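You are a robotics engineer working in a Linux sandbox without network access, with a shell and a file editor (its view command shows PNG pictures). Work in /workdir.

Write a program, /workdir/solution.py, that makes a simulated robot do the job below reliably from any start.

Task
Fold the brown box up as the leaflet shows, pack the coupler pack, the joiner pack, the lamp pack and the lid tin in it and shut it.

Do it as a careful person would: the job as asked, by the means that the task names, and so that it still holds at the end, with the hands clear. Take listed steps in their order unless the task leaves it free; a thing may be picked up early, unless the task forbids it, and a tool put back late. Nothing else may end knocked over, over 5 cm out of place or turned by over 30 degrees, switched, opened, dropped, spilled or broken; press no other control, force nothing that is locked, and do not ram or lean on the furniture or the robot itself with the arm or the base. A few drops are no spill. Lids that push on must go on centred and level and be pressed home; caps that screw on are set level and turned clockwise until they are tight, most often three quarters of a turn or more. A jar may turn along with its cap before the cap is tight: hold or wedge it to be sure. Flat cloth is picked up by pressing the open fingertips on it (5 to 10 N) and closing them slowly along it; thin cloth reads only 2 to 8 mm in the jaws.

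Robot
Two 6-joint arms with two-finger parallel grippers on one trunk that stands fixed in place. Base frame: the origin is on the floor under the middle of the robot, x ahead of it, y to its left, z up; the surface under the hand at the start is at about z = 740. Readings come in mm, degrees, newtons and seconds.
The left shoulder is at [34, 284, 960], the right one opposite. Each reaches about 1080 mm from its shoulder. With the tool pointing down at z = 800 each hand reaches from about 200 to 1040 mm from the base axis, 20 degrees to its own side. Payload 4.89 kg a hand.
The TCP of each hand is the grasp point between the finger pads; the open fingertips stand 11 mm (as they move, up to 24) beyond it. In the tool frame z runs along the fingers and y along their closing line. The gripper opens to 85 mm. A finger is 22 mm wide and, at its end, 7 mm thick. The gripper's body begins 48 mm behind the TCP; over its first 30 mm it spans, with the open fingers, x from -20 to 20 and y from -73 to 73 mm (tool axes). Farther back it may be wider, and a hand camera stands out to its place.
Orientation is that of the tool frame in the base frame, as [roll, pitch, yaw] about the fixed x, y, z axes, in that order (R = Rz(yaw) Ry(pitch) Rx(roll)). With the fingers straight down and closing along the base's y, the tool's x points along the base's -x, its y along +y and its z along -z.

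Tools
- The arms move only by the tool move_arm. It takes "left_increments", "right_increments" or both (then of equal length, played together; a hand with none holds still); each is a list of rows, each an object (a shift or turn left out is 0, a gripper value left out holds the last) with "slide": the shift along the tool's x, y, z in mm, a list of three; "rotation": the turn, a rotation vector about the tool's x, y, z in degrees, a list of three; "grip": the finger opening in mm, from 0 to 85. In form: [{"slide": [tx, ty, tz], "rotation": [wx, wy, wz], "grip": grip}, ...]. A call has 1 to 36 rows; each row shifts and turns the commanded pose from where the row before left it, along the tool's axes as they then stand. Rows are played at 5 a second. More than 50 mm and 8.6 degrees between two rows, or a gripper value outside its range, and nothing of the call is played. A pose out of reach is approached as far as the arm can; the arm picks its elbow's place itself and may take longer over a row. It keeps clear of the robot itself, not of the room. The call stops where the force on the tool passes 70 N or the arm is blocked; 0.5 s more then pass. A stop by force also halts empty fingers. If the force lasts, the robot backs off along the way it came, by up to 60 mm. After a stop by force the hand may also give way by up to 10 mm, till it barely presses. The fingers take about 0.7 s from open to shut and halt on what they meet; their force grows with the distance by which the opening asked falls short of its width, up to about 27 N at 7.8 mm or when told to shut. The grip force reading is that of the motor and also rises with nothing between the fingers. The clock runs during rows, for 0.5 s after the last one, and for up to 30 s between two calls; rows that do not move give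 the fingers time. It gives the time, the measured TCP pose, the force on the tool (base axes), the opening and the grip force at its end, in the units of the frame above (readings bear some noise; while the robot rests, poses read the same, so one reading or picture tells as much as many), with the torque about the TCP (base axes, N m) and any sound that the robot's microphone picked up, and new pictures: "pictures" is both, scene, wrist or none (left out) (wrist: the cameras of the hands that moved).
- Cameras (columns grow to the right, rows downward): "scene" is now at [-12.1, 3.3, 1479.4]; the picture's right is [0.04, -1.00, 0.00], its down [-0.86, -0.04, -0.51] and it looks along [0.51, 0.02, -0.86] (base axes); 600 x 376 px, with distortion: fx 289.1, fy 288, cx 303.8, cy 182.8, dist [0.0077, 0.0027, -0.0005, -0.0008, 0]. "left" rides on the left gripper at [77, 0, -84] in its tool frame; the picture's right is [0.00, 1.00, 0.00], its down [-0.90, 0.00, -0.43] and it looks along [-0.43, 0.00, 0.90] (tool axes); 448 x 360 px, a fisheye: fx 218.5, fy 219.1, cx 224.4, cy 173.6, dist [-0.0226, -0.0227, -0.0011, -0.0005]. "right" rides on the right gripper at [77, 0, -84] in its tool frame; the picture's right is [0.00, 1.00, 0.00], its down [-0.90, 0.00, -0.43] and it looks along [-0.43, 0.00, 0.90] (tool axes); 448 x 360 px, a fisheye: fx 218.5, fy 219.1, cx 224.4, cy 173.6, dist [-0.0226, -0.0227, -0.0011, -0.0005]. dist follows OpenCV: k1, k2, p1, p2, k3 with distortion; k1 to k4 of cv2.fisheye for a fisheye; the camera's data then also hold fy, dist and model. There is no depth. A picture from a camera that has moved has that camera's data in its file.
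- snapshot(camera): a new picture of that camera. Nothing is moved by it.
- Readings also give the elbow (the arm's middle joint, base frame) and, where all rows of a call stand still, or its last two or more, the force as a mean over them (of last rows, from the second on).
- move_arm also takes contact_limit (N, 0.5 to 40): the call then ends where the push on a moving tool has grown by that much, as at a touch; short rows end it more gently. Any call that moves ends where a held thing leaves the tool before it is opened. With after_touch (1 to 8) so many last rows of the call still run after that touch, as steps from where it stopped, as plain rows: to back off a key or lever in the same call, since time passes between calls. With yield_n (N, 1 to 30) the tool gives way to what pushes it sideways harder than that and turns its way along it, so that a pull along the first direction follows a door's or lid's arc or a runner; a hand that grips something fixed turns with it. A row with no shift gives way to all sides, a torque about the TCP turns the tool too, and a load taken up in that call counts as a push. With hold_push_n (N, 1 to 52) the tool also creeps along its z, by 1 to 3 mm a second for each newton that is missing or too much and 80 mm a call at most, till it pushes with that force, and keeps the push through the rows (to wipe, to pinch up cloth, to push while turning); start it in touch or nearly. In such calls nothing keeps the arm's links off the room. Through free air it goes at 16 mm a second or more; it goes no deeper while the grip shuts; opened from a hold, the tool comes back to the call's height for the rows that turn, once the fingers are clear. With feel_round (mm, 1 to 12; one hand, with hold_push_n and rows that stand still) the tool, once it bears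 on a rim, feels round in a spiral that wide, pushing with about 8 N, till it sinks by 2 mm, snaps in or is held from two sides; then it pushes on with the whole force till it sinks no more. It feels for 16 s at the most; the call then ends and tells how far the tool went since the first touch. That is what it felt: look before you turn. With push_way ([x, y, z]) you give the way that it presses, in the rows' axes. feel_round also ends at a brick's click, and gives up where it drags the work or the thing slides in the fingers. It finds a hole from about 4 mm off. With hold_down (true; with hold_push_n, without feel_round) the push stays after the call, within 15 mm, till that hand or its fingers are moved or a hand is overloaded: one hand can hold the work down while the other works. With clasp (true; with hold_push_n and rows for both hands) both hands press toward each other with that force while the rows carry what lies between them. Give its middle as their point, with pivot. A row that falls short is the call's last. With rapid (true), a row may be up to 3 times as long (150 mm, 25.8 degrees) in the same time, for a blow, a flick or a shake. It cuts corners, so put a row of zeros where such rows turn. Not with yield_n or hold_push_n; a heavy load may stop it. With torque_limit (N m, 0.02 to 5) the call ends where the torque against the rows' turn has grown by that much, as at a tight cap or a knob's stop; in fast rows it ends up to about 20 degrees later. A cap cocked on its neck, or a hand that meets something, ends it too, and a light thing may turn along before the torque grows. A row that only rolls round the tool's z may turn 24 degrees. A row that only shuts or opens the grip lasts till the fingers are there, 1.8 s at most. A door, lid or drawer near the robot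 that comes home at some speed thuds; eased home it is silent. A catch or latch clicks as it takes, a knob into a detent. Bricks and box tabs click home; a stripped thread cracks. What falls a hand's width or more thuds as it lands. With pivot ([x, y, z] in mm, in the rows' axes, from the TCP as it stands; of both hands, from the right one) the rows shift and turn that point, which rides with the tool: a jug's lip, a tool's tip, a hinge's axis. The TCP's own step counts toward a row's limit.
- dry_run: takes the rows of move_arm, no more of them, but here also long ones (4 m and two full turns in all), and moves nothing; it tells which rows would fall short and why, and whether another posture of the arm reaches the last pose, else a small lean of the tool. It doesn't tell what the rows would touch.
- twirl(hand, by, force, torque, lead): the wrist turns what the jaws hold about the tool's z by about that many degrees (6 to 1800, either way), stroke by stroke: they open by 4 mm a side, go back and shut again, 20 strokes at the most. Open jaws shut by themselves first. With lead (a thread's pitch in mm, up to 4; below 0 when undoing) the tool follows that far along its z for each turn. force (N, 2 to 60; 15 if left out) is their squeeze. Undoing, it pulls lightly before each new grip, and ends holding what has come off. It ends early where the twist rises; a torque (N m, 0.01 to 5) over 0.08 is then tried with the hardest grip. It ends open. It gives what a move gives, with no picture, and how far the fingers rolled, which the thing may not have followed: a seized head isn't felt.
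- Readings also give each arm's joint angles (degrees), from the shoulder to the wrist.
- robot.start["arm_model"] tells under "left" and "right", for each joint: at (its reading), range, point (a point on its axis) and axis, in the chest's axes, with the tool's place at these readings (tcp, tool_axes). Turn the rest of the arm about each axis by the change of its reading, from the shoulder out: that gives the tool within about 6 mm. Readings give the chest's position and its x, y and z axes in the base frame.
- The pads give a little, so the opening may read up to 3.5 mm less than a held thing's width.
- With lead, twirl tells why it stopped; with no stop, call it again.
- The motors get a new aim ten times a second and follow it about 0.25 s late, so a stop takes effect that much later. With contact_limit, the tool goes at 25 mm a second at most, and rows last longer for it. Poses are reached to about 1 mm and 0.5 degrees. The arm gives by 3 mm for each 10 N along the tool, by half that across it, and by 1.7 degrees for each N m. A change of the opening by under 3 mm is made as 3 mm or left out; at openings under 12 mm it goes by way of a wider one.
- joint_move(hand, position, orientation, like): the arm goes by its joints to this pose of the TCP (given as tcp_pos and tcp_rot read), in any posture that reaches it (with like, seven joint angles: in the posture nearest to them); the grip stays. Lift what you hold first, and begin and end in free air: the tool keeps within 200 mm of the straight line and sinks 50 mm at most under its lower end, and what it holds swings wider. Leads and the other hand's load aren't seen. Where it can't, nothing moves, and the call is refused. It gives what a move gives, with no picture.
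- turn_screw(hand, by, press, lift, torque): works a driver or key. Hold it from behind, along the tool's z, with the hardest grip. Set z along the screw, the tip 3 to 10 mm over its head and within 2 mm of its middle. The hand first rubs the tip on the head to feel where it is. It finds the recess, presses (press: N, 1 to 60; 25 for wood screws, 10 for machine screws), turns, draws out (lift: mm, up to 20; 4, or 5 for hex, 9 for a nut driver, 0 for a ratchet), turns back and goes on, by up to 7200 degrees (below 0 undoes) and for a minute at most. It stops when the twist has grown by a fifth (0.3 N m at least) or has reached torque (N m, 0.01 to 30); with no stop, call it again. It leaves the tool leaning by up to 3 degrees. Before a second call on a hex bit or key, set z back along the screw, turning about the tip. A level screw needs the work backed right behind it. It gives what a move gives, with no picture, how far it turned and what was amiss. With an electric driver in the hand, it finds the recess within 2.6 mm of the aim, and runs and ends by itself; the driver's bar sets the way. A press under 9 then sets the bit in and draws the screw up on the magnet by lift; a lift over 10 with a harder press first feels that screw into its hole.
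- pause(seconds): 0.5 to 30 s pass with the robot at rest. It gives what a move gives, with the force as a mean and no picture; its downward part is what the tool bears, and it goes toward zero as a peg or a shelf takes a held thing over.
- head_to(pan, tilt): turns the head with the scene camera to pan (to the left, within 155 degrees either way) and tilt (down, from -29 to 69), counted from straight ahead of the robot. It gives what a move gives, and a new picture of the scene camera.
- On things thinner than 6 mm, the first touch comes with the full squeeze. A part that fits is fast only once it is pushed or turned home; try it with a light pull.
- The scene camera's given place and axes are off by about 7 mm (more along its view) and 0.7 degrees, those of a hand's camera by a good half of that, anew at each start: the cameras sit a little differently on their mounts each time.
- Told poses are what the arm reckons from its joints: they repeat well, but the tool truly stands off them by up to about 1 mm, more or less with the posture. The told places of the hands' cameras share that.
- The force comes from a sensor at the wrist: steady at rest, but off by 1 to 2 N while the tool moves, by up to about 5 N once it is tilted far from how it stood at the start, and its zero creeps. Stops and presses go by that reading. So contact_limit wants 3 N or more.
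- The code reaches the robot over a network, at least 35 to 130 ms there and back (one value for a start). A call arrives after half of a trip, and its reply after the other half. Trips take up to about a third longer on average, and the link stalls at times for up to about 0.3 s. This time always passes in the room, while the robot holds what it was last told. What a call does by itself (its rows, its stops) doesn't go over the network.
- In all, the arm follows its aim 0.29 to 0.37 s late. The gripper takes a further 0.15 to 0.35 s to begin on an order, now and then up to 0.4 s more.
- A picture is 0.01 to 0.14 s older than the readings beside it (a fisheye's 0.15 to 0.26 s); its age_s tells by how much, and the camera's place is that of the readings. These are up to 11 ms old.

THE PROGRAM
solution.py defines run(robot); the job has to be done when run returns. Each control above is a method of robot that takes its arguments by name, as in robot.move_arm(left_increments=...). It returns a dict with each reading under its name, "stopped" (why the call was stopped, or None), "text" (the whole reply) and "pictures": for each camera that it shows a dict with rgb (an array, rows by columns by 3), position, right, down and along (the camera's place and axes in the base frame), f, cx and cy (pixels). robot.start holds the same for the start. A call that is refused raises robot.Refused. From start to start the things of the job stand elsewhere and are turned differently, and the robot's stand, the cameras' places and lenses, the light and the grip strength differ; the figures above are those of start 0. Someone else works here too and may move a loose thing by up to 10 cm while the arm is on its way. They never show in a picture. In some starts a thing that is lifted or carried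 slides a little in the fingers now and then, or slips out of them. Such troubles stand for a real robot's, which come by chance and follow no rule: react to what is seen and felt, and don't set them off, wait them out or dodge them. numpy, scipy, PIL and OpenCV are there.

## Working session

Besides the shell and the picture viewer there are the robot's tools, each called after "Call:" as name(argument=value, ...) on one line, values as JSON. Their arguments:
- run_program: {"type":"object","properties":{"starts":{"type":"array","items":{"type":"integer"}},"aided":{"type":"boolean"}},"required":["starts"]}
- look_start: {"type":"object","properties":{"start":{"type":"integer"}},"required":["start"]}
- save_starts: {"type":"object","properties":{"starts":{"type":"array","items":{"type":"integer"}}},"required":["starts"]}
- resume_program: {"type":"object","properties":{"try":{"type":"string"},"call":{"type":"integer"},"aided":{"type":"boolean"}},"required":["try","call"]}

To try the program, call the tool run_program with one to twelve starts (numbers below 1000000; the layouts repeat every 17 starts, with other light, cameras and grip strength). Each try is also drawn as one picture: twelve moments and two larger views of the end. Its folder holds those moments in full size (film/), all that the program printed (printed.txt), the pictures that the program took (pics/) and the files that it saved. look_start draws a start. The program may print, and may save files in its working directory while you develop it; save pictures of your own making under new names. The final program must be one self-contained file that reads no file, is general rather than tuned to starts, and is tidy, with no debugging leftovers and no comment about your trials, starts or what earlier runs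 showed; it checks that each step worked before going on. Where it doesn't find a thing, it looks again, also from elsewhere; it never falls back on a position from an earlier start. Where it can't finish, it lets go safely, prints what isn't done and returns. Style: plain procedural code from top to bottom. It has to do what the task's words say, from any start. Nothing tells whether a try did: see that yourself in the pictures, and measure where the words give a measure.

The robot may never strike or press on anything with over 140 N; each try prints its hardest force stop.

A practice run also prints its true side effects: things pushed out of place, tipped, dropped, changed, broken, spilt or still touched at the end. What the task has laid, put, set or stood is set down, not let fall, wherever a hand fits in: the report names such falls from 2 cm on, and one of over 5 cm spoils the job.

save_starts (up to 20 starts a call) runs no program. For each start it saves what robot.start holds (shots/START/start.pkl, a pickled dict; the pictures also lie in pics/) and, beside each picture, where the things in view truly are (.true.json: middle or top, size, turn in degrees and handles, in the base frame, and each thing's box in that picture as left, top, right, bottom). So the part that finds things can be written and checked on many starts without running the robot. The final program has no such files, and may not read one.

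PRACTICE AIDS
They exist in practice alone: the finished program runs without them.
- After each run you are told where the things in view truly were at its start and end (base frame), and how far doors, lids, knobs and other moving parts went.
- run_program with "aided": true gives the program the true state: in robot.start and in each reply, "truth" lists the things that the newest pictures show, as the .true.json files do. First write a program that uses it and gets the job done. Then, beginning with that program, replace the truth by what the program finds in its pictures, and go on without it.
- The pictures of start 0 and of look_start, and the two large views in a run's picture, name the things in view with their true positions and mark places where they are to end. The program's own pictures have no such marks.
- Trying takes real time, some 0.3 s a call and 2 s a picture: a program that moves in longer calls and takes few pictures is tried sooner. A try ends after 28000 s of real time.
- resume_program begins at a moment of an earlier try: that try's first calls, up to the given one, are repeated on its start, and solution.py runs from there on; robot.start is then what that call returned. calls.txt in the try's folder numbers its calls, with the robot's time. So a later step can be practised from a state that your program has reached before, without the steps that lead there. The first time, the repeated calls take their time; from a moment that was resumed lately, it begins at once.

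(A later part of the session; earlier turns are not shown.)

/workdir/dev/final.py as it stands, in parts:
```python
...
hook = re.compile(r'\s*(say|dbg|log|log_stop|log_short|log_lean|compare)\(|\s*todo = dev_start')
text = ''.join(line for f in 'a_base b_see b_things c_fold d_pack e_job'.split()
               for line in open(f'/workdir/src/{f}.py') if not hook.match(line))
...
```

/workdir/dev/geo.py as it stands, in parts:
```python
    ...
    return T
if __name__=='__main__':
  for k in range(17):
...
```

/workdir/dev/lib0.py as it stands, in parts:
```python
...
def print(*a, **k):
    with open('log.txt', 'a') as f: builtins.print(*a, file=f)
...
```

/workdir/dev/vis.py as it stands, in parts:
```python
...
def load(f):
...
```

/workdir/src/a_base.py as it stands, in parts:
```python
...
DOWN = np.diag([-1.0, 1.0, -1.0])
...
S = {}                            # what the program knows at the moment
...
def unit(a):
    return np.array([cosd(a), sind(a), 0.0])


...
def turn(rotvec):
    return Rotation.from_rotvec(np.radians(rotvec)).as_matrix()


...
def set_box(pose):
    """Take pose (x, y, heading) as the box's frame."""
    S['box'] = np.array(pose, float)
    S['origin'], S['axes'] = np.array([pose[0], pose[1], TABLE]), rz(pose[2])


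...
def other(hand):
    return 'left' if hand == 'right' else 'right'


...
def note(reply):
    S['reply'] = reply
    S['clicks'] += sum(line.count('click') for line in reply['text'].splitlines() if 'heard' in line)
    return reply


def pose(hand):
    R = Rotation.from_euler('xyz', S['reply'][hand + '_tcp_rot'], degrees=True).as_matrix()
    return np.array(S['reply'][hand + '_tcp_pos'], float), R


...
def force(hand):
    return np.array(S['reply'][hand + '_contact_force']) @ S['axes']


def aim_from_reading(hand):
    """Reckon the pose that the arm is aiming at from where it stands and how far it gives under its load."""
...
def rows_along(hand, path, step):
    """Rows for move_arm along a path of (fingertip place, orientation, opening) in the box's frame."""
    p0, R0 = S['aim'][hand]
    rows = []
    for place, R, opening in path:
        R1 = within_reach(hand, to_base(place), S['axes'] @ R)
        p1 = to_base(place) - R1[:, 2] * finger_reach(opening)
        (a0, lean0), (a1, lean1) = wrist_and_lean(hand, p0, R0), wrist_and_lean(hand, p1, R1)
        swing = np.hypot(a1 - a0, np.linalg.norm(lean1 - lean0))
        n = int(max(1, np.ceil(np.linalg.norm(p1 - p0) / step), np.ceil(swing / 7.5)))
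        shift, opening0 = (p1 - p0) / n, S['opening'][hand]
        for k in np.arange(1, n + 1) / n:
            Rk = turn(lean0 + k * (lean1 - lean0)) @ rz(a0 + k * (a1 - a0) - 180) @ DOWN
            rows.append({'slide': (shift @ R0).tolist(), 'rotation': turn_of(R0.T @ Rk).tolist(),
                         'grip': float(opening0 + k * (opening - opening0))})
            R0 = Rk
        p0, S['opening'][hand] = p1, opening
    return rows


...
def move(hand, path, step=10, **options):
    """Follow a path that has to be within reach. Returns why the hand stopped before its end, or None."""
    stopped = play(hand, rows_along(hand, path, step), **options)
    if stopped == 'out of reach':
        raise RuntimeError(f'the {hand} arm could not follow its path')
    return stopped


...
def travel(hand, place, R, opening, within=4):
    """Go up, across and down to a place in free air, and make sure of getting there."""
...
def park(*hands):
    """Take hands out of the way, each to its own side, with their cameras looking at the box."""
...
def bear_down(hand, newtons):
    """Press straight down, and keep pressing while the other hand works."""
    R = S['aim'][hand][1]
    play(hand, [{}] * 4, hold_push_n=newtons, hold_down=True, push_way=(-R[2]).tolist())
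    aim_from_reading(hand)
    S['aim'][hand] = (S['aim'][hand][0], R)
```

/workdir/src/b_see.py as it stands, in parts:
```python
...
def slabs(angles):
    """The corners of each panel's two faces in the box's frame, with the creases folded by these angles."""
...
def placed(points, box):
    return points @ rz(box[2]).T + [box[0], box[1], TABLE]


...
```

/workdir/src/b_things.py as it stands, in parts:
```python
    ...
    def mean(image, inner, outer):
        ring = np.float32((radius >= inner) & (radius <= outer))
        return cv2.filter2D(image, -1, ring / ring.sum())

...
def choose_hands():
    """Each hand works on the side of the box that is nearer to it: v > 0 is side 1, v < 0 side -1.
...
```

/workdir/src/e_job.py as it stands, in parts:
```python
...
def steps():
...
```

```bash
cd /workdir && python3 - <<'E'
import json,glob,numpy as np
for k in range(17):
    f=glob.glob(f'shots/{k}/pics/*scene*.true.json')
    T=json.load(open(f[0]))
    things=T if isinstance(T,list) else T.get('things',T)
    if isinstance(things,dict): things=[dict(name=n,**v) for n,v in things.items()]
    d={t['name']:t for t in things}
    b=d.get('brown box')
    print(k, b and (np.round(b.get('centre')), b.get('yaw')))
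E
cat src/b_see.py
```

```text
0 (array([433., -70., 741.]), -86.0)
1 (array([463., -20., 741.]), 118.0)
2 (array([372.,  27., 741.]), -70.0)
3 (array([ 464., -110.,  741.]), -92.0)
4 (array([634.,  -9., 741.]), -41.0)
5 (array([393.,  -2., 741.]), -85.0)
6 (array([373.,  15., 741.]), -82.0)
7 (array([ 412., -111.,  741.]), -88.0)
8 (array([454., -80., 741.]), -103.0)
9 (array([493.,  78., 741.]), -58.0)
10 (array([409.,  80., 741.]), -76.0)
11 (array([487., 105., 741.]), -85.0)
12 (array([623., -49., 741.]), -34.0)
13 (array([ 467., -121.,  741.]), -145.0)
14 (array([404.,   4., 741.]), -86.0)
15 (array([380.,   3., 741.]), -99.0)
16 (array([422.,  21., 741.]), -61.0)


# ---------------------------------------------------------------- cameras

def as_view(picture, camera):
    """A picture with its logarithmic brightness and two colour ratios."""
    log_rgb = np.log(picture['rgb'].astype(np.float32) + 3)
    tones = np.dstack([log_rgb[..., 1], log_rgb[..., 0] - log_rgb[..., 1], log_rgb[..., 2] - log_rgb[..., 1]])
    return dict(picture, camera=camera, tones=tones, smooth=cv2.GaussianBlur(tones, (0, 0), 1.2))


def look(*cameras):
    wait(0.5)
    return [as_view(S['robot'].snapshot(camera=camera)['pictures'][camera], camera) for camera in cameras]


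def eye(view, mount=None):
    """A camera's true place and axes: those told, corrected by how it was found to sit on its mount."""
    mount = S['mount'][view['camera']] if mount is None else mount
    axes = np.column_stack([view['right'], view['down'], view['along']])
    return view['position'] + axes @ mount[:3], axes @ turn(mount[3:])


def project(view, points, mount=None):
    """Pixels of points given in the base frame; what the camera can't see comes out far off the picture."""
    place, axes = eye(view, mount)
    x, y, z = np.moveaxis((points - place) @ axes, -1, 0)
    k = view['dist']
    if view['model'] == 'fisheye':
        r = np.hypot(x, y) + 1e-9
        t = np.arctan2(r, z)
        scale = np.where(t < 1.04, t * np.polyval([k[3], k[2], k[1], k[0], 1], t * t), 50) / r
        a, b = x * scale, y * scale
    else:
        x, y = np.clip(x / np.maximum(z, 1), -2, 2), np.clip(y / np.maximum(z, 1), -2, 2)
        r2 = x * x + y * y
        scale = np.polyval([k[4], k[1], k[0], 1], r2)
        a = x * scale + 2 * k[2] * x * y + k[3] * (r2 + 2 * x * x)
        b = y * scale + 2 * k[3] * x * y + k[2] * (r2 + 2 * y * y)
    return np.stack([view['cx'] + view['f'] * a, view['cy'] + view['fy'] * b], -1)


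def sample(image, pixels):
    """An image's values at a two-dimensional array of pixels; nan off the picture."""
    pixels = pixels.astype(np.float32)
    return cv2.remap(image, pixels[..., 0], pixels[..., 1], cv2.INTER_LINEAR,
                     borderMode=cv2.BORDER_CONSTANT, borderValue=[np.nan] * 4)


def plane(centre, half, cell, height=0.0):
    """A square grid of points level with the table, in the base frame: x by row, y by column."""
    steps = np.arange(-half, half + cell / 2, cell)
    x, y = np.meshgrid(centre[0] + steps, centre[1] + steps, indexing='ij')
    return np.dstack([x, y, np.full_like(x, TABLE + height)])


def wood_tones(view):
    """The table top's brightness and colour in this picture."""
    tones = sample(view['smooth'], project(view, plane(S['origin'], 320, 8))).reshape(-1, 3)
    tones = tones[(tones[:, 1] > 0) & (tones[:, 1] < 0.4) & (tones[:, 2] < -0.2) & (tones[:, 0] > 3.4)]
    return np.median(tones, 0) if len(tones) > 20 else np.array([4.9, 0.17, -0.4])


def card_image(view):
    """How much like card, as against wood, each pixel is; nan where it is neither. This mix of colours hides the grain."""
    if 'card' not in view:
        wood = wood_tones(view)
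        light, red, blue = np.moveaxis(view['smooth'] - wood, -1, 0)
        brown = (light > -1.5) & (red > -0.11) & (red < 0.3) & (blue > -0.5) & (blue < 0.22)
        brown = ndimage.binary_erosion(ndimage.binary_closing(brown, iterations=1), iterations=1)
        view['card'] = np.where(brown, (view['tones'] - wood) @ np.float32([-0.5, 2, 1]), np.nan).astype(np.float32)
    return view['card']


# ---------------------------------------------------------------- finding the box

def mirrored(half):
    return half + [(u, -v) for u, v in half[::-1]]


def blank_panels():
    """The flat blank's panels: the one each hangs on, a point of its crease, the way it points and its outline."""
    panels = {
        'floor': (None, (0, 0), 0, mirrored([(-59.3, 91.5), (59.3, 91.5)])),
        'front': ('floor', (-59.3, 0), 180, mirrored([(-104.3, 91.5), (-59.3, 91.5)])),
        'top': ('front', (-104.3, 0), 180, mirrored([(-111, 88), (-104.3, 88)])),
        'inner': ('top', (-111, 0), 180, mirrored([(-153, 86), (-111, 88)])),
        'back': ('floor', (59.3, 0), 0, mirrored([(59.3, 91.5), (104.3, 91.5)])),
        'lid': ('back', (104.3, 0), 0, mirrored([(104.3, 89), (212.4, 89)])),
        'flap': ('lid', (212.4, 0), 0, mirrored([(212.4, 82), (249, 70.5)])),
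    }
    for s in (1, -1):
        def side_of(outline):
            return [(u, v * s) for u, v in outline]
        panels['side', s] = ('floor', (0, 91.5 * s), 90 * s, side_of([(-55.7, 91.5), (-55.7, 136), (55.7, 136), (55.7, 91.5)]))
        panels['wing', s] = ('lid', (0, 87.5 * s), 90 * s, side_of([(111, 87.5), (118, 101), (125, 109), (140, 118), (153, 123.8), (192.5, 123.8), (205, 87.5)]))
        panels['ear', s, -1] = (('side', s), (-55.7, 0), 180, side_of([(-55.7, 93.5), (-55.7, 134), (-92, 134), (-113, 125), (-113, 93.5)]))
        panels['ear', s, 1] = (('side', s), (55.7, 0), 0, side_of([(55.7, 93.5), (55.7, 134), (88, 134), (108.5, 124.5), (108.5, 93.5)]))
        panels['tab', s] = ('inner', (-153, 0), 180, side_of([(-153, 31), (-153, 67), (-156, 67), (-156, 31)]))
    return panels


def slabs(angles):
    """The corners of each panel's two faces in the box's frame, with the creases folded by these angles."""
    frames, corners = {None: (np.eye(3), np.zeros(3))}, {}
    for name, (parent, hinge, out, outline) in blank_panels().items():
        R, t = frames[parent]
        fold, hinge = turn(np.cross(unit(out), UP) * angles.get(name, 0)), np.array([*hinge, 1.5])
        R, t = frames[name] = R @ fold, t + R @ (hinge - fold @ hinge)
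        corners[name] = np.array([(u, v, z) for z in (0, 3) for u, v in outline]) @ R.T + t
    return corners


def placed(points, box):
    return points @ rz(box[2]).T + [box[0], box[1], TABLE]


def shadows(view, box, angles):
    """Each panel as this camera sees it against the table: its outline there, and the corners that make it, in the box's frame."""
    lamp = (eye(view)[0] - [box[0], box[1], TABLE]) @ rz(box[2])
    outlines = []
    for corners in slabs(angles).values():
        flat = lamp[:2] + (corners[:, :2] - lamp[:2]) * lamp[2] / np.maximum(lamp[2] - corners[:, 2:], 10)
        order = cv2.convexHull(flat.astype(np.float32), returnPoints=False)[:, 0]
        outlines.append((flat[order], corners[order]))
    return outlines


def silhouette(view, box, angles):
    """Short pieces of the box's outline as this camera sees it, each as five points in a row; and the ways out from them."""
    outlines, pieces, marks, ways = shadows(view, box, angles), [], [], []
    for flat, corners in outlines:
        for a, b, p, q in zip(flat, np.roll(flat, -1, 0), corners, np.roll(corners, -1, 0)):
            count = int(np.linalg.norm(q - p) / 11)
            out = np.array([b[1] - a[1], a[0] - b[0], 0]) / max(np.linalg.norm(b - a), 1e-6)
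            for k in (np.arange(count * 5).reshape(-1, 5, 1) + 1) / (count * 5 + 1):
                pieces.append(p + k * (q - p))
                marks.append(a + k[2] * (b - a))
                ways.append(out)
    pieces, marks, ways = np.array(pieces), np.array(marks), np.array(ways)
    free = np.ones(len(pieces), bool)
    for flat, _ in outlines:
        edge = np.roll(flat, -1, 0) - flat
        for reach in (1.0, 6.0):
            to = (marks + reach * ways[:, :2])[:, None] - flat
            free &= ~(edge[:, 0] * to[..., 1] > edge[:, 1] * to[..., 0]).all(1)
    if angles.get('top', 0) > 60 and angles.get('lid', 0) < 60:
        # The locked front wall's top is as light as the wood: what shows of it is its inner edge.
        pieces[(pieces[:, :, 0] < -57).all(1) & (pieces[:, :, 2] > 44).all(1)] += [8.2, 0, 0]
    return pieces[free], ways[free]


def match_edges(view, box, angles, reach):
    """Look across each piece of the outline, up to `reach` mm either way, for the step from card to wood.

    Behind a raised edge the wood may lie in shadow, so there the step may go either way.
    Returns the pieces' middles, the picture's normals there, and where along these the steps are."""
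    pieces, ways = silhouette(view, box, angles)
    pixels = project(view, placed(pieces, box))
    along = pixels[:, 4] - pixels[:, 0]
    normal = along[:, ::-1] * [1, -1] / np.maximum(np.linalg.norm(along, axis=1), 1e-6)[:, None]
    scale = ((project(view, placed(pieces[:, 2] + ways, box)) - pixels[:, 2]) * normal).sum(1)
    normal *= np.sign(scale)[:, None]
    limit = np.clip(np.abs(scale) * reach, 2.5, 16)
    steps = np.arange(-20, 20.1, 0.5)
    spots = pixels[:, :, None] + normal[:, None, None] * steps[:, None]
    profile = sample(card_image(view), spots.reshape(len(pieces), -1, 2)).reshape(len(pieces), 5, -1).mean(1)
    fall = -ndimage.gaussian_filter1d(profile, 2.0, axis=1, order=1, truncate=2.5) * 5
    seen = np.isfinite(fall[:, len(steps) // 2]) & (np.abs(scale) > 0.15)
    fall = np.nan_to_num(np.maximum(fall, -0.6 * fall * (pieces[:, 2, 2:] > 15)))
    nearness = np.where(np.abs(steps) <= limit[:, None], 1 - 0.4 * (steps / limit[:, None]) ** 2, 0)
    peaks = fall * (fall == ndimage.maximum_filter1d(fall, 3, axis=1))
    best = np.clip(np.argmax(peaks * nearness, 1), 1, len(steps) - 2)
    before, peak, after = (fall[np.arange(len(pieces)), best + j] for j in (-1, 0, 1))
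    shift = steps[best] + 0.25 * np.clip((before - after) / np.minimum(before - 2 * peak + after, -1e-6), -1, 1)
    found = seen & (peak > 0.06) & (np.abs(shift) <= limit)
    return {'points': pieces[found, 2], 'normal': normal[found], 'seen': seen.sum(),
            'goal': (pixels[found, 2] * normal[found]).sum(1) + shift[found]}


def misses(view, edges, box, mount=None):
    """By how many pixels the outline misses the edges that were matched to it."""
    return (project(view, placed(edges['points'], box), mount) * edges['normal']).sum(1) - edges['goal']


def evidence(views, box, angles):
    """How many pieces of the outline the pictures bear out, and how many they show at all."""
    edges = [match_edges(view, box, angles, 3) for view in views]
    found = sum(np.exp(-(misses(view, e, box) / 2) ** 2).sum() for view, e in zip(views, edges))
    return found, max(sum(e['seen'] for e in edges), 30)


def contrast(view, box, angles, panel):
    """How well steps in brightness bear out the edges of one panel, be it seen against card or against wood."""
    light = view['tones'][..., 0]
    light = np.where(np.isfinite(card_image(view)) | (light > wood_tones(view)[0]), light, np.nan).astype(np.float32)
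    corners, merit = shadows(view, box, angles)[list(blank_panels()).index(panel)][1], 0.0
    for p, q in zip(corners, np.roll(corners, -1, 0)):
        pixels = project(view, placed(np.linspace(p, q, 11)[1:-1], box))
        along = pixels[-1] - pixels[0]
        if np.linalg.norm(q - p) > 15 and np.linalg.norm(along) > 8:
            profiles = sample(light, pixels[:, None] + np.arange(-4, 5)[:, None] * along[::-1] * [1, -1] / np.linalg.norm(along))
            profiles = profiles[np.isfinite(profiles).all(1)]
            if len(profiles) > 3:
                step = np.abs((profiles[:, 3:] - profiles[:, :-3]).mean(0)).max()
                merit += np.linalg.norm(q - p) * len(profiles) / 100 * (min(step / 0.25, 1) - 0.5)
    return merit


def fit_box(views, box, angles, reach=10, calibrate=False):
    """Fit the box's outline to edges up to `reach` mm off it, and with `calibrate` the cameras' mounts too.

    Returns the share of its visible outline that was found where it should be, and the box's pose."""
    cameras = sorted({view['camera'] for view in views}) if calibrate else []
    x = np.concatenate([box] + [S['mount'][camera] for camera in cameras])
    expected = np.concatenate([box, np.zeros(6 * len(cameras))])
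    spread = np.array([6, 6, 3] + [4, 4, 4, 0.5, 0.5, 0.5] * len(cameras))

    def errors(y):
        mounts = dict(zip(cameras, y[3:].reshape(-1, 6)))
        seen = [misses(view, e, y[:3], mounts.get(view['camera'])) for view, e in zip(views, edges)]
        return np.concatenate(seen + [0.7 * (y - expected) / spread])

    for span in [span for span in (10, 6, 3, 2) if span <= reach]:
        edges = [match_edges(view, x[:3], angles, span) for view in views]
        x = least_squares(errors, x, loss='cauchy', f_scale=0.23 * span, x_scale=spread, max_nfev=15).x
        S['mount'].update(zip(cameras, x[3:].reshape(-1, 6)))
    found, seen = evidence(views, x[:3], angles)
    return found / seen, tuple(x[:3])


def search_box(views, angles, centre, reach, headings):
    """The rough pose in which the box's outline matches the pictures best, within `reach` mm of a place."""
    cell, half = 3.0, 300
    grid = plane(centre, cell * round(reach / cell) + half, cell)
    slopes = []
    for view in views:
        card = sample(card_image(view), project(view, grid))
        known = np.isfinite(card).astype(np.float32)
        card = cv2.GaussianBlur(np.nan_to_num(card), (0, 0), 1) / np.maximum(cv2.GaussianBlur(known, (0, 0), 1), 1e-3)
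        slope = np.dstack(np.gradient(card)) * cv2.erode(known, None)[..., None]
        slopes.append((slope / (np.linalg.norm(slope, axis=2, keepdims=True) + 0.025)).astype(np.float32))
    best = (-np.inf, None)
    for heading in headings:
        score = 0
        for view, slope in zip(views, slopes):
            shape = np.zeros((201, 201), np.float32)
            for flat, _ in shadows(view, (centre[0], centre[1], heading), angles):
                cells = (flat @ rz(heading)[:2, :2].T + half) / cell
                cv2.fillConvexPoly(shape, np.int32(np.clip(cells[:, ::-1], -2000, 2000) * 16), 1, shift=4)
            score = score + cv2.matchTemplate(slope, np.dstack(np.gradient(cv2.GaussianBlur(shape, (0, 0), 1.2))), cv2.TM_CCORR)
        i, j = np.unravel_index(np.argmax(score), score.shape)
        best = max(best, (score[i, j], (*grid[i + 100, j + 100, :2], wrap(heading))))
    return np.array(best[1])
```

```bash
cd /workdir && cat src/b_things.py src/z_dev.py; cat dev/rs.py
```

```text
# ---------------------------------------------------------------- finding the things

THINGS = {
    'coupler pack': {'colour': 'red', 'size': (62, 40, 19), 'slot': (27, 35)},
    'lid tin': {'colour': 'white', 'size': (45, 45, 18), 'slot': (27, -41)},
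    'joiner pack': {'colour': 'blue', 'size': (60, 36, 18), 'slot': (-21, 36)},
    'lamp pack': {'colour': 'green', 'size': (52, 38, 19), 'slot': (-21, -39)},
}


def colours(view):
    """Which pixels are red, blue, green, white or brown, judged against the table's own colour."""
    if 'colours' not in view:
        light, red, blue = np.moveaxis(cv2.GaussianBlur(view['tones'], (0, 0), 0.7) - wood_tones(view), -1, 0)
        warm, cool = 0.84 * red + 0.54 * blue, 0.84 * blue - 0.54 * red
        bar = (0.65 if view['camera'] == 'scene' else 1) + np.clip(-0.4 * light - 0.25, 0, 0.6)
        found = {'red': warm > 0.26 * bar, 'blue': cool > 0.28 + 0.2 * bar}
        found['green'] = (warm < -0.17 * bar) & (cool > 0.05) & ~found['blue']
        plain = ~(found['red'] | found['blue'] | found['green'])
        found['white'] = plain & (cool > 0.125) & (light > -1)
        found['brown'] = plain & (cool <= 0.125) & (light > -1.8)
        view['colours'] = {colour: mask.astype(np.float32) for colour, mask in found.items()}
    return view['colours']


def spot_thing(view, name, centre, reach, lift=0.0):
    """Look for a thing within `reach` mm of a place, its underside `lift` mm over the table.

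    Returns how good the sighting is and the thing's pose (x, y, heading) in the base frame, or None."""
    colour, (length, breadth, height) = THINGS[name]['colour'], THINGS[name]['size']
    cell = 1.0 if reach < 60 else 2.0
    grid = plane(centre, reach + 60, cell, lift + height * (1 if colour == 'white' else 0.5))
    pixels = project(view, grid)
    maps = {key: np.nan_to_num(sample(mask, pixels)) for key, mask in colours(view).items()}
    radius = np.hypot(*np.ogrid[-56:57:cell, -56:57:cell])

    def mean(image, inner, outer):
        ring = np.float32((radius >= inner) & (radius <= outer))
        return cv2.filter2D(image, -1, ring / ring.sum())

    own, white = maps[colour], maps['white']
    if colour == 'white':
        score = 2 * (mean(own - 2 * (maps['red'] + maps['blue'] + maps['green']), 0, 22) - mean(own, 25, 32)) - 0.9
    else:
        score = np.minimum(4 * mean(own, 0, 32), mean(own + white, 0, 26)) - 2 * mean(own, 46, 56)
    score *= (mean(maps['brown'], 28, 56) > 0.22) & (np.linalg.norm(grid[..., :2] - centre[:2], axis=2) <= reach)
    peak = np.unravel_index(np.argmax(score), score.shape)
    if score[peak] < 0.5:
        return None
    sight = grid[peak] - eye(view)[0]
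    merit = score[peak] - np.linalg.norm(sight) / 2000
    if colour == 'white':
        return merit, (*grid[peak][:2], 0.0)
    border = (own > 0.5) & (np.linalg.norm(grid - grid[peak], axis=2) < 50)
    label = (white > 0.5) & (ndimage.distance_transform_edt(~border) * cell < 14)
    parts, _ = ndimage.label(border | label if np.linalg.norm(sight) > 300 else border)
    areas = np.bincount(parts.ravel())[1:]
    middle, sides, heading = cv2.minAreaRect(np.float32(grid[np.isin(parts, 1 + np.flatnonzero(areas > 0.08 * areas.max()))][:, :2]))
    if not (length - 10 < max(sides) < length + 28 and breadth - 10 < min(sides) < breadth + 28):
        return None
    middle = middle - unit(bearing(sight))[:2] * breadth * height / (4 * -sight[2])
    return merit, (*middle, heading + 90 * (sides[1] > sides[0]))


def sight_thing(views, name, centre, reach):
    """Take the best sighting of a thing as its pose. Returns whether there was one."""
    sightings = [sighting for view in views if (sighting := spot_thing(view, name, centre, reach))]
    if sightings:
        S['things'][name] = np.array(max(sightings)[1])
    return bool(sightings)


def thing(name):
    """A thing's place and heading in the box's frame."""
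    x, y, heading = S['things'][name]
    return to_box([x, y, TABLE]), heading - S['box'][2]


def rim(name):
    """Points round a thing's top edge, in the box's frame."""
    (place, heading), (length, breadth, height) = thing(name), THINGS[name]['size']
    ring = np.array([unit(a) for a in range(0, 360, 9)])
    if length > breadth:
        ring /= np.abs(ring).max(1, keepdims=True)
    return place + (ring * [length / 2, breadth / 2, 0]) @ rz(heading).T + UP * height


def panel_points(angles):
    """Points along the edges and diagonals of the box's panels, in its own frame."""
    k = np.linspace(0, 1, 19)[:, None, None]
    return np.concatenate([(corners + k * (np.roll(corners, shift, 0) - corners)).reshape(-1, 3)
                           for corners in slabs(angles).values() for shift in (1, 2)])


# ---------------------------------------------------------------- looking

def look_down(hand, place, side):
    """A picture from 300 mm over a place in the box's frame, with the camera on this side of the hand (base frame)."""
    camera = side - S['box'][2]
    R = tool(camera, camera, 5)
    lens = np.array([place[0], place[1], 300.0]) + 69 * unit(camera)
    travel(hand, lens - R @ [77, 0, -84 - finger_reach(85)], R, 85, 40)
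    return look(hand)[0]


def choose_hands():
    """Each hand works on the side of the box that is nearer to it: v > 0 is side 1, v < 0 side -1.

    The hand of side S['mirror'] is the one that works from behind the lid; the other one works at the front wall."""
    left_side = 1 if cosd(S['box'][2]) > 0 else -1
    S['hand'] = {left_side: 'left', -left_side: 'right'}
    S['mirror'] = left_side if sind(S['box'][2] - 6) > 0 else -left_side


def survey():
    """Find the flat blank and the things, and learn from the blank how the cameras sit on their mounts."""
    for again in range(4):
        if again:
            park(*HANDS)
            note(S['robot'].head_to(pan=(0, 15, -15)[again - 1], tilt=55))
        S['mount'] = {camera: np.zeros(6) for camera in HANDS + ('scene',)}
        scene, views = look('scene')[0], []
        rough = search_box([scene], {}, (520, 0), 300, range(0, 360, 4))
        set_box(rough)
        for hand, side in (('left', 1), ('right', -1)):
            park(other(hand))
            views += [look_down(hand, (45, 0), a * side) for a in (60, 150, 240)]
        box = search_box(views, {}, rough, 45, rough[2] + np.arange(-8, 9, 2))
        for _ in range(2):
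            share, box = fit_box(views, box, {}, calibrate=True)
        log('survey', round(share, 2), np.array(box), S['mount']['left'], S['mount']['right'])
        if share > 0.5 and min(fit_box([view], box, {})[0] for view in views) > 0.4:
            set_box(box)
            choose_hands()
            S['mount']['scene'][:3] = np.append(box[:2] - rough[:2], 0) @ eye(scene)[1]
            S['survey'] = views + [scene]
            for name in THINGS:
                if not sight_thing(S['survey'], name, S['origin'], 480):
                    search_for(name)
                compare(name)
            return True
    raise RuntimeError('the flat box was not found')


def find_box():
    """Look at the box with both hands' cameras and set its frame anew. Returns by how far it has moved."""
    old = S['box']
    for again in range(3):
        views = S['views'] = look(*HANDS)
        share, box = max(fit_box(views, old, S['angles'], reach) for reach in (3, 10))
        if share < 0.6:
            rough = search_box(views + look('scene'), S['angles'], old, 130 + 100 * again, old[2] + np.arange(-44, 45, 4))
            rival, elsewhere = fit_box(views, rough, S['angles'])
            log('    rival', round(share, 2), round(rival, 2), elsewhere - old)
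            if rival > share + 0.05:
                share, box = rival, elsewhere
        if share > 0.35:
            set_box((box[0], box[1], old[2] + wrap(box[2] - old[2])))
            compare('box', share, old)
            for name in set(S['things']) - S['packed'] - {S['carried']}:
                sight_thing(views, name, S['things'][name], 120)
            return np.linalg.norm((S['box'] - old) * [1, 1, 2.5]) + 100 * again
        if S['carried']:
            break
        park(*HANDS)
    raise RuntimeError('the box was lost from sight')


def best_fold(choices, panel=None):
    """Which of these sets of crease angles the last pictures bear out best, going by the box's outline and by one panel's edges."""
    merits = []
    for choice in choices:
        angles = {**S['angles'], **choice}
        found, seen = evidence(S['views'], S['box'], angles)
        merits.append(found - seen / 2 + sum(contrast(view, S['box'], angles, panel) for view in S['views'] if panel))
    log('    folds', *choices[0], np.round(merits).astype(int))
    merits[0] += 3
    best = choices[int(np.argmax(merits))]
    S['angles'].update(best)
    return best


def search_for(name):
    """Look for a thing all over the table: from the head and the parked hands first, then from above, place by place."""
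    park(*HANDS)
    if sight_thing(look('scene', *HANDS), name, S['origin'], 480):
        return
    for x, y in [(0, 0), (-100, 230), (120, 230), (-100, -230), (120, -230)]:
        hand, spot = 'left' if y >= 0 else 'right', S['origin'] + [x, y, 0]
        park(other(hand))
        if sight_thing([look_down(hand, to_box(spot), 180)], name, spot, 260):
            return
    raise RuntimeError(f'the {name} was not found')


# ---------------------------------------------------------------- DEV
import pickle
np.set_printoptions(precision=1, suppress=True, linewidth=200)
def log(*a):
    with open('log.txt', 'a') as f: print(*a, file=f)
def say(msg, *hs):
    r = S['reply']
    log(f"[{r['time_s']:.0f}] {msg}", *[f"| {h[0]} {tip(h)} F{force(h)} w{width(h):.0f}" for h in hs], ('STOP ' + r['stopped'][:110]) if r.get('stopped') and hs else '')
def log_stop(rows):
    if 'changed by' not in S['reply']['stopped'] and ('held thing' not in S['reply']['stopped'] or S['carried']): say('!!', *rows)
def log_lean(hand, shift, gap):
    n = np.linalg.norm(shift)
    if n > 1 and n > S.get('leaned', 0) + 4: log('    lean', hand, shift, f'gap {np.linalg.norm(gap):.0f}')
    S['leaned'] = max(n, S.get('leaned', 0)) if n > 1 else 0
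def log_short(reply):
    ls = [l[:200] for l in reply['text'].splitlines() if 'short' in l or 'reach' in l]
    if ls: log('   ~~', ls)
SHORT = lambda n: ''.join(w[0] for w in n[10:].split()).upper() if n[10:] not in ('lid', 'lid flap') else n[10:].split()[-1]
def snap(cams):
    T = {}; pics = {}
    for c in cams:
        r = S['robot'].snapshot(camera=c); pics[c] = r['pictures'][c]
        for t in r.get('truth', []): T[t['name']] = t
    S['T'] = T
    return T, pics
def look(*cameras):
    wait(0.5)
    old = S.get('T', {}); T, pics = snap(cameras)
    if cameras == ('scene',): S['T'] = {**old, **T}
    S['n'] = S.get('n', 0) + 1
    pickle.dump({'pics': pics, 'T': T, 'box': S['box'], 'angles': dict(S['angles']), 'mount': dict(S.get('mount', {})), 'things': dict(S['things']), 't': S['reply']['time_s']}, open(f"d{S['n']:03d}.pkl", 'wb'))
    return [as_view(pics[c], c) for c in cameras]
def creases(T):
    return ' '.join(f"{SHORT(n)}={t['now']:.0f}" for n, t in sorted(T.items()) if 'now' in t and 'box' in n and abs(t['now']) > 1.5)
def box_error(T):
    b = T.get('brown box')
    return np.append(-to_box(b['centre'])[:2], wrap(S['box'][2] - b['yaw'] - 90, 180)) if b and 'centre' in b else None
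def compare(name, share=None, old=None, *more):
    if more: return [compare(n) for n in THINGS]
    T = S.get('T', {})
    if name == 'box':
        e = box_error(T); c = creases(T)
        log(f"    find d{S['n']} {share:.2f} moved {S['box'] - old} err {e}", 'BAD' if e is not None and np.abs(e * [1, 1, 2]).max() > 2.6 else '', c if c != S.get('c') and 'folds' in S.get('last', 'folds') else ''); S['c'] = c
    elif name in S['things']:
        t = T.get(name); p, h = thing(name)
        log(f"    {name} d{S['n']} {p[:2]} {wrap(h, 180):.0f}", *((f"err {p[:2] - to_box(t['centre'])[:2]} {wrap(S['things'][name][2] - t['yaw'], 180) * (name != 'lid tin'):.0f} z{t['centre'][2] - 740:.0f}",) if t and 'centre' in t else ()))
def dbg(msg, cams='scene'):
    if 'truth' not in S['robot'].start and msg not in ('end', 'FAILED'): return
    T, _ = snap(cams.split())
    log('    ', msg, creases(T), box_error(T))
def dev_start(todo):
    return todo
"""rs.py RUN TIME STEP [extra.py]: build a solution that resumes RUN at the last call up to TIME, from step number STEP."""
import sys, glob, pickle, subprocess, numpy as np
run, t, step = sys.argv[1], float(sys.argv[2]), int(sys.argv[3])
calls = [l.split() for l in open(f'/workdir/runs/{run}/calls.txt') if l[0].isdigit()]
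call = [c for c in calls if float(c[1]) <= t][-1]
ds = [pickle.load(open(f, 'rb')) for f in sorted(glob.glob(f'/workdir/runs/{run}/d*.pkl'))]
k = max(i for i, d in enumerate(ds) if d['t'] <= t); d = ds[min(k + 1, len(ds) - 1)]
L = lambda a: [round(float(x), 3) for x in a]
src = f'''

def dev_start(todo):
    set_box({L(ds[8]['box'])}); choose_hands(); set_box({L(d['box'])})
    S['angles'] = {ds[k]['angles']}
    S['mount'] = {{k: np.array(v) for k, v in { {k: L(v) for k, v in d['mount'].items()} }.items()}}
    S['things'] = {{k: np.array(v) for k, v in { {k: L(v) for k, v in d['things'].items()} }.items()}}
    S['clear'] = {165 if step > 10 else 115}
    S['packed'] = set({'THINGS' if step > 11 else ''})
    S['survey'] = look('scene')
    return todo[{step}:{sys.argv[4] if len(sys.argv) > 4 else ''}]
'''
open('/workdir/src/r_resume.py', 'w').write(src)
subprocess.run(['/workdir/dev/b.sh', 'r_resume.py'] + sys.argv[5:])
print('call', call)
```

```bash
cd /workdir && for d in runs/06[0-4]_start*; do [ -f $d/log.txt ] && echo "$d $(grep -m1 '^survey' $d/log.txt | cut -c1-50)"; done | awk '{split($1,a,"start"); print a[2]%17, $0}' | sort -n | awk '!s[$1]++'; ls runs | grep ^070; grep -n "fold the flap" -A28 runs/070_start215/log.txt | cut -c1-200 | head -70
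```

```text
0 runs/064_start34 survey 0.85 [432.3 -69.    3.6] [ 0.6 -3.2  3.2 -0
1 runs/060_start18 survey 0.79 [ 464.4  -19.5 -151.5] [ 0.1  0.7  8. 
2 runs/061_start36 survey 0.81 [370.8  26.5  19.6] [-0.8 -2.8  9.1 -0
3 runs/064_start37 survey 0.79 [ 464.4 -110.2   -1.4] [ 1.8  1.2  0.5
4 runs/064_start38 survey 0.78 [632.6  -9.2  49.7] [ 1.4  0.7  1.7 -0
5 runs/064_start39 survey 0.87 [392.6  -1.7   4.4] [ 1.7 -4.6  3.6 -0
6 runs/064_start40 survey 0.83 [373.3  14.3   7.5] [-0.9  2.3 -6.  -0
7 runs/061_start41 survey 0.85 [ 411.1 -111.3    2.2] [-0.4 -1.4  2.2
8 runs/064_start42 survey 0.81 [452.6 -80.2 -13. ] [ 1.9  0.8  5.7 -0
9 runs/064_start43 survey 0.81 [492.2  76.9  31.8] [-2.1 -0.6  6.2 -0
10 runs/064_start44 survey 0.79 [408.9  78.4  13.5] [ 1.3 -4.1  5.9  0
11 runs/064_start45 survey 0.85 [487.  104.3   5.7] [ 0.5 -0.5 -0.9  0
12 runs/064_start46 survey 0.67 [622.2 -49.2  56.3] [-1.4  2.9 -0.7 -0
13 runs/064_start47 survey 0.85 [ 467.  -121.3  -55.2] [ 3.  -0.7  0.6
14 runs/064_start48 survey 0.82 [403.9   3.3   3.6] [ 1.4  1.7  6.9 -0
070_start204
070_start205
070_start207
070_start208
070_start212
070_start213
070_start214
070_start215
070_start216
070_start217
070_start222
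070_start230
111:[706] === fold the flap up 
112-    find d26 0.88 moved [-0.3  0.3 -0.1] err [-0.4 -0.1 -0.2]  LBE=88 LS=89 RBE=88 RS=89 WT=78
113-[717] hold | l [119.4   0.5   7. ] F[ 7.5 -1.9 39.1] w21 
114-    find d27 0.63 moved [ 0.2  0.2 -0.1] err [-0.6 -0.3 -0.3]  IW=101 LBE=88 LS=89 RBE=88 RS=89 WT=78
115-[732] catch, edge off 0.8 | r [260.4   0.4   0.5] F[13.9  0.7  7.9] w36 
116-[735] lifted | r [233.2   0.5  35.1] F[25.   2.2  5.8] w37 
117-[752] overfolded | r [212.5   1.1  19.2] F[31.8  2.4 -3. ] w36 
118-[762] !! | l [120.7   0.4  57.4] F[-1.  -0.7  1. ] w19 STOP stopped in row 3 (left hand): the held thing left the tool; the commanded pose is now the measured one
119-    find d28 0.72 moved [ 4.4 -1.2 -0.1] err [-0.  -0.2 -0.4]  LBE=88 LS=89 flap=48 RBE=88 RS=89 WT=78
120-    folds flap [55 87 82 63 40]
121-     FAILED LBE=88 LS=89 flap=48 RBE=88 RS=89 WT=78 [-0.  -0.2 -0.4]
122:[772] === fold the flap up 
123-    find d29 0.84 moved [0.8 0.6 0.2] err [-0.9 -0.7 -0.2]  IW=101 LBE=88 LS=89 flap=48 RBE=88 RS=89 WT=78
124-[785] hold | l [120.1   0.3   6.8] F[ 6.6 -1.4 40. ] w20 
125-    rival 0.59 0.59 [-0.4  0.1  0. ]
126-    find d31 0.59 moved [-0.4  0.1  0. ] err [ 0.5 -0.9 -0.2]  
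127-[810] overfolded | r [211.5   0.6  18.4] F[31.3  1.9 -4.6] w36 
128-    find d32 0.72 moved [ 8.8 -0.1  0.2] err [0.7 0.2 0. ]  LBE=88 LS=89 flap=49 RBE=88 RS=89 WT=78
129-    find d33 0.73 moved [ 0.  -0.1 -0. ] err [0.8 0.3 0. ]  
130-    folds flap [63 84 82 77 41]
131-     FAILED LBE=88 LS=89 flap=49 RBE=88 RS=89 WT=78 [0.8 0.3 0. ]
132:[831] === fold the flap up 
133-    find d34 0.84 moved [1.  0.3 0.2] err [-0.2  0.2  0.2]  IW=101 LBE=88 LS=89 flap=49 RBE=88 RS=89 WT=78
134-[844] hold | l [120.    0.3   6.8] F[ 7.2 -4.  39. ] w21 
135-    rival 0.58 0.58 [ 0.1  0.1 -0. ]
136-    find d36 0.58 moved [ 0.1  0.2 -0. ] err [-0.4  0.   0.2]  
137-[870] overfolded | r [210.9  -0.1  18.1] F[31.2  0.9 -3.8] w36 
138-[881] !! | l [120.5  -0.1  46.3] F[-1.6 -1.1  0.5] w20 STOP stopped in row 3 (left hand): the held thing left the tool; the commanded pose is now the measured one
139-    find d37 0.75 moved [ 9.3 -0.9  0.1] err [ 0.3 -0.2  0.3]  LBE=88 LS=89 flap=49 RBE=88 RS=89 WT=78
140-    find d38 0.73 moved [-0.2  0.1 -0. ] err [ 0.5 -0.3  0.3]  
141-    folds flap [64 87 83 75 45]
142-     FAILED LBE=88 LS=89 flap=49 RBE=88 RS=89 WT=78 [ 0.5 -0.3  0.3]
143:NOT DONE fold the flap up
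144-     end LBE=88 LS=89 flap=49 RBE=88 RS=89 WT=78 [ 0.5 -0.3  0.3]
```

```bash
cd /workdir && cat > dev/clear.py <<'E'
"""Offline: play the folding steps on a kinematic stand-in and report how near the two hands come to each other."""
import sys, types, numpy as np
from scipy.spatial import KDTree
from scipy.spatial.transform import Rotation
from multiprocessing import Pool
SRC = sys.argv[1] if len(sys.argv) > 1 else 'src'
def load():
    m = types.ModuleType('m')
    text = ''.join(open(f'/workdir/{SRC}/{f}.py').read() for f in 'a_base b_see b_things c_fold d_pack e_job'.split())
    exec(compile(text, 'sol', 'exec'), m.__dict__)
    for n in 'say dbg log log_stop log_short log_lean compare'.split(): setattr(m, n, lambda *a, **k: None)
    return m
def boxes(opening):
    h = opening / 2 + 7
    return {'finger': ((-11, 11), (-h, h), (-20, 20)), 'link': ((-18, 18), (-h - 18, h + 18), (-60, -20)),
            'body': ((-36, 36), (-44, 44), (-242, -60)), 'cam': ((30, 100), (-24, 24), (-122, -66))}
def cloud(opening):
    out = []
    for k, b in enumerate(boxes(opening).values()):
        g = np.stack(np.meshgrid(*[np.linspace(a, c, int((c - a) / 11) + 2) for a, c in b]), -1).reshape(-1, 3)
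        g = g[((g == np.array(b)[:, 0]) | (g == np.array(b)[:, 1])).any(1)]
        if k == 2: g[:, :2] *= np.minimum(1, 44 / np.maximum(np.linalg.norm(g[:, :2], axis=1), 1))[:, None]
        out.append(g)
    return np.concatenate(out), np.concatenate([[k] * len(g) for k, g in enumerate(out)])
CL = {}
def dist(A, B):
    (pa, Ra, oa), (pb, Rb, ob) = A, B
    if np.linalg.norm((pa - pb)[:2]) > 420: return 200, ''
    key = round(oa / 10) * 10
    if key not in CL: CL[key] = cloud(key)
    pts, lab = CL[key]
    q = (pa + pts @ Ra.T - pb) @ Rb
    best = (999, '')
    for n, b in boxes(ob).items():
        b = np.array(b, float)
        e = np.abs(q - b.mean(1)) - (b[:, 1] - b[:, 0]) / 2
        if n == 'body':
            e = np.column_stack([np.maximum(np.hypot(q[:, 0], q[:, 1]) - 44, e[:, 0]), e[:, 2]])
        d = np.linalg.norm(np.maximum(e, 0), axis=1) + np.minimum(e.max(1), 0)
        i = d.argmin()
        best = min(best, (d[i], list(boxes(0))[lab[i]] + '-' + n))
    return best
class Fake:
    def __init__(s, m):
        s.m = m; s.P = {'left': [np.array([525.6, 194.4, 1034.6]), m.DOWN.copy(), 85.0], 'right': [np.array([503., -365, 1046]), m.DOWN.copy(), 85.0]}
        s.worst = {}; s.step = ''
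    def reply(s):
        r = {'text': '', 'stopped': None, 'time_s': 0}
        for h, (p, R, o) in s.P.items():
            r.update({h + '_tcp_pos': p.tolist(), h + '_tcp_rot': Rotation.from_matrix(R).as_euler('xyz', degrees=True).tolist(), h + '_width': o, h + '_contact_force': [0, 0, 0]})
        return r
    def pause(s, **k): return s.reply()
    def move_arm(s, left_increments=None, right_increments=None, **k):
        h, rows = ('left', left_increments) if left_increments else ('right', right_increments)
        f, chain = sys._getframe(), []
        while f:
            if f.f_code.co_filename == 'sol' and f.f_code.co_name not in ('play', 'move', '<lambda>', 'travel', 'rise'): chain.append(f.f_code.co_name)
            f = f.f_back
        if k.get('hold_down'): s.P[h][0] = s.P[h][0] - [0, 0, 1]
        for row in rows:
            p, R, o = s.P[h]
            s.P[h] = [p + R @ row.get('slide', [0, 0, 0]), R @ s.m.turn(row.get('rotation', [0, 0, 0])), row.get('grip', o)]
            if not row: continue
            d, what = dist(s.P[h], s.P[s.m.other(h)])
            key = (s.step, '<'.join(chain[:2]))
            if d < s.worst.get(key, (999,))[0]: s.worst[key] = (d, what)
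        return s.reply()
def one(pose):
    m = load(); S = m.S; robot = Fake(m)
    S.update(robot=robot, clicks=0, aim={}, clear=m.SAFE, margin=6, slack=0, angles={}, things={}, packed=set(), carried=None)
    m.set_box(pose); m.note(robot.reply()); S['opening'] = {h: 85.0 for h in m.HANDS}
    for h in m.HANDS: m.aim_from_reading(h)
    m.choose_hands()
    m.find_box = lambda: 0
    m.best_fold = lambda c, p=None: (S['angles'].update(c[0]), c[0])[1]
    m.rim = lambda n: np.array([[900., 900, 10]])
    def catch(hand, edge, out, R, opening, preload, standoff):
        n = m.unit(out); p = np.array([edge[0], edge[1], 0.0]) + standoff * n
        m.travel(hand, p + m.UP * 50, R, opening); m.move(hand, [(p, R, opening)]); p = p - (standoff - 10) * n; m.move(hand, [(p, R, opening)])
        return p, p - 10 * n
    m.catch_edge = catch
    g = m.grip
    def grip(h, o): S['clicks'] += 1; g(h, o)
    m.grip = grip
    m.park(*m.HANDS)
    for i, (what, step) in enumerate(m.steps()):
        if i == 0: continue
        robot.step = i
        if i == 11: S['angles'].update({'back': 42, 'lid': 5}); continue
        try: step()
        except Exception as e: robot.worst[i, 'EXC ' + repr(e)[:60]] = (-99, '')
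    return pose, robot.worst
KNOWN = [(433, -70, 4), (463, -20, -152), (372, 27, 20), (464, -110, -2), (634, -9, 49), (393, -2, 5), (373, 15, 8), (412, -111, 2), (454, -80, -13), (493, 78, 32),
         (409, 80, 14), (487, 105, 5), (623, -49, 56), (467, -121, -55), (404, 4, 4), (380, 3, -9), (422, 21, 29)]
if __name__ == '__main__':
    import pickle
    m = load(); poses = []
    corners = np.concatenate(list(m.slabs({}).values()))
    for a in range(-180, 180, 12):
        for mx, my in [(430, 0), (480, 100), (480, -100), (640, 0)]:
            c = np.array([mx, my, 0]) - 46 * m.unit(a)
            c[0] += max(0, 205 - m.placed(corners, (c[0], c[1], a))[:, 0].min())
            poses.append((round(c[0]), round(c[1]), a))
    with Pool() as P: res = P.map(one, KNOWN + poses)
    pickle.dump(res, open(f'/tmp/clear_{SRC.replace("/", "_")}.pkl', 'wb'))
    keys = sorted({k for _, w in res for k in w})
    for k in keys:
        base = min([w[k] for _, w in res[:17] if k in w] or [(999, '')])
        bad = sorted((w[k][0], p, w[k][1]) for p, w in res[17:] if k in w and w[k][0] < 12)
        if bad or base[0] < 12:
            print(k, f'known {base[0]:.0f} {base[1]}; n<12: {len(bad)} n<0: {sum(b[0] < 0 for b in bad)}', [(round(d), p, w) for d, p, w in bad[:2]], sorted({p[2] for d, p, w in bad if d < min(base[0], 8) - 2}))
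E
nproc; time OMP_NUM_THREADS=1 python3 dev/clear.py 2>&1 | cut -c1-330
```

```text
2
Traceback (most recent call last):
  File "/workdir/dev/clear.py", line 106, in <module>
    keys = sorted({k for _, w in res for k in w})
TypeError: '<' not supported between instances of 'str' and 'int'
real	1m44.962s
user	3m24.328s
sys	0m0.164s
```

```bash
cd /workdir && sed -i "s/s.worst = {}; s.step = ''/s.worst = {}; s.step = 0/" dev/clear.py && time OMP_NUM_THREADS=1 python3 dev/clear.py 2>&1 | cut -c1-330
```

```text
(3, 'sweep_ear<fold_ears') known 48 body-body; n<12: 4 n<0: 4 [(-6, (635, -46, 84), 'body-cam'), (-6, (635, 46, -84), 'body-cam')] [-84, 84]
(3, 'true_up_side<fold_ears') known 67 body-body; n<12: 4 n<0: 0 [(4, (635, 46, -84), 'body-cam'), (4, (635, -46, 84), 'body-cam')] [-84, 84]
(4, 'sweep_ear<fold_ears') known 48 body-body; n<12: 4 n<0: 4 [(-10, (635, -46, 84), 'cam-body'), (-10, (635, 46, -84), 'cam-body')] [-84, 84]
(5, 'lift_panel<crease_front') known 51 body-body; n<12: 2 n<0: 0 [(4, (526, -100, -180), 'cam-body'), (4, (686, 0, -180), 'cam-body')] [-180]
(5, 'overfold<crease_front') known 58 body-body; n<12: 2 n<0: 0 [(0, (526, -100, -180), 'cam-body'), (0, (686, 0, -180), 'cam-body')] [-180]
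(6, 'grip<press_tabs_home') known 46 body-link; n<12: 10 n<0: 10 [(-12, (466, 144, -72), 'cam-body'), (-12, (466, -144, 72), 'cam-body')] [-84, -72, 72, 84]
(6, 'park<roll_front') known 45 finger-body; n<12: 10 n<0: 10 [(-17, (626, -44, 72), 'body-cam'), (-17, (425, -46, 84), 'body-cam')] [-84, -72, 72, 84]
(6, 'press_tabs_home<roll_front') known 26 finger-body; n<12: 10 n<0: 10 [(-18, (425, -46, 84), 'link-cam'), (-18, (626, 44, -72), 'link-cam')] [-84, -72, 72, 84]
(6, 'roll_front') known 37 body-finger; n<12: 10 n<0: 10 [(-13, (425, 46, -84), 'cam-body'), (-13, (626, -44, 72), 'cam-body')] [-84, -72, 72, 84]
(7, 'lift_panel<fold_up') known 21 cam-body; n<12: 2 n<0: 2 [(-19, (686, 0, -180), 'cam-cam'), (-19, (526, -100, -180), 'cam-cam')] [-180]
(7, 'overfold<fold_up') known -9 cam-body; n<12: 96 n<0: 96 [(-19, (526, -100, -180), 'cam-cam'), (-19, (686, 0, -180), 'cam-cam')] [-180]
(7, 'park<stand_up') known 61 cam-body; n<12: 2 n<0: 2 [(-3, (526, -100, -180), 'cam-cam'), (-3, (686, 0, -180), 'cam-cam')] [-180]
(8, 'overfold<fold_up') known 59 body-body; n<12: 8 n<0: 4 [(-1, (435, 46, -96), 'cam-body'), (-1, (435, -46, 96), 'cam-body')] [-108, -96, 96, 108]
(9, 'overfold<fold_up') known 59 body-body; n<12: 6 n<0: 0 [(8, (435, -46, 96), 'body-cam'), (8, (435, 46, -96), 'body-cam')] []
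(10, 'raise_back_wall') known 59 cam-body; n<12: 2 n<0: 0 [(1, (526, -100, -180), 'finger-cam'), (1, (686, 0, -180), 'finger-cam')] [-180]
(12, 'push_lid_over<shut_lid') known 31 finger-link; n<12: 2 n<0: 2 [(-5, (686, 0, -180), 'cam-link'), (-5, (526, -100, -180), 'cam-link')] [-180]
real	1m37.792s
user	3m7.315s
sys	0m0.147s
```

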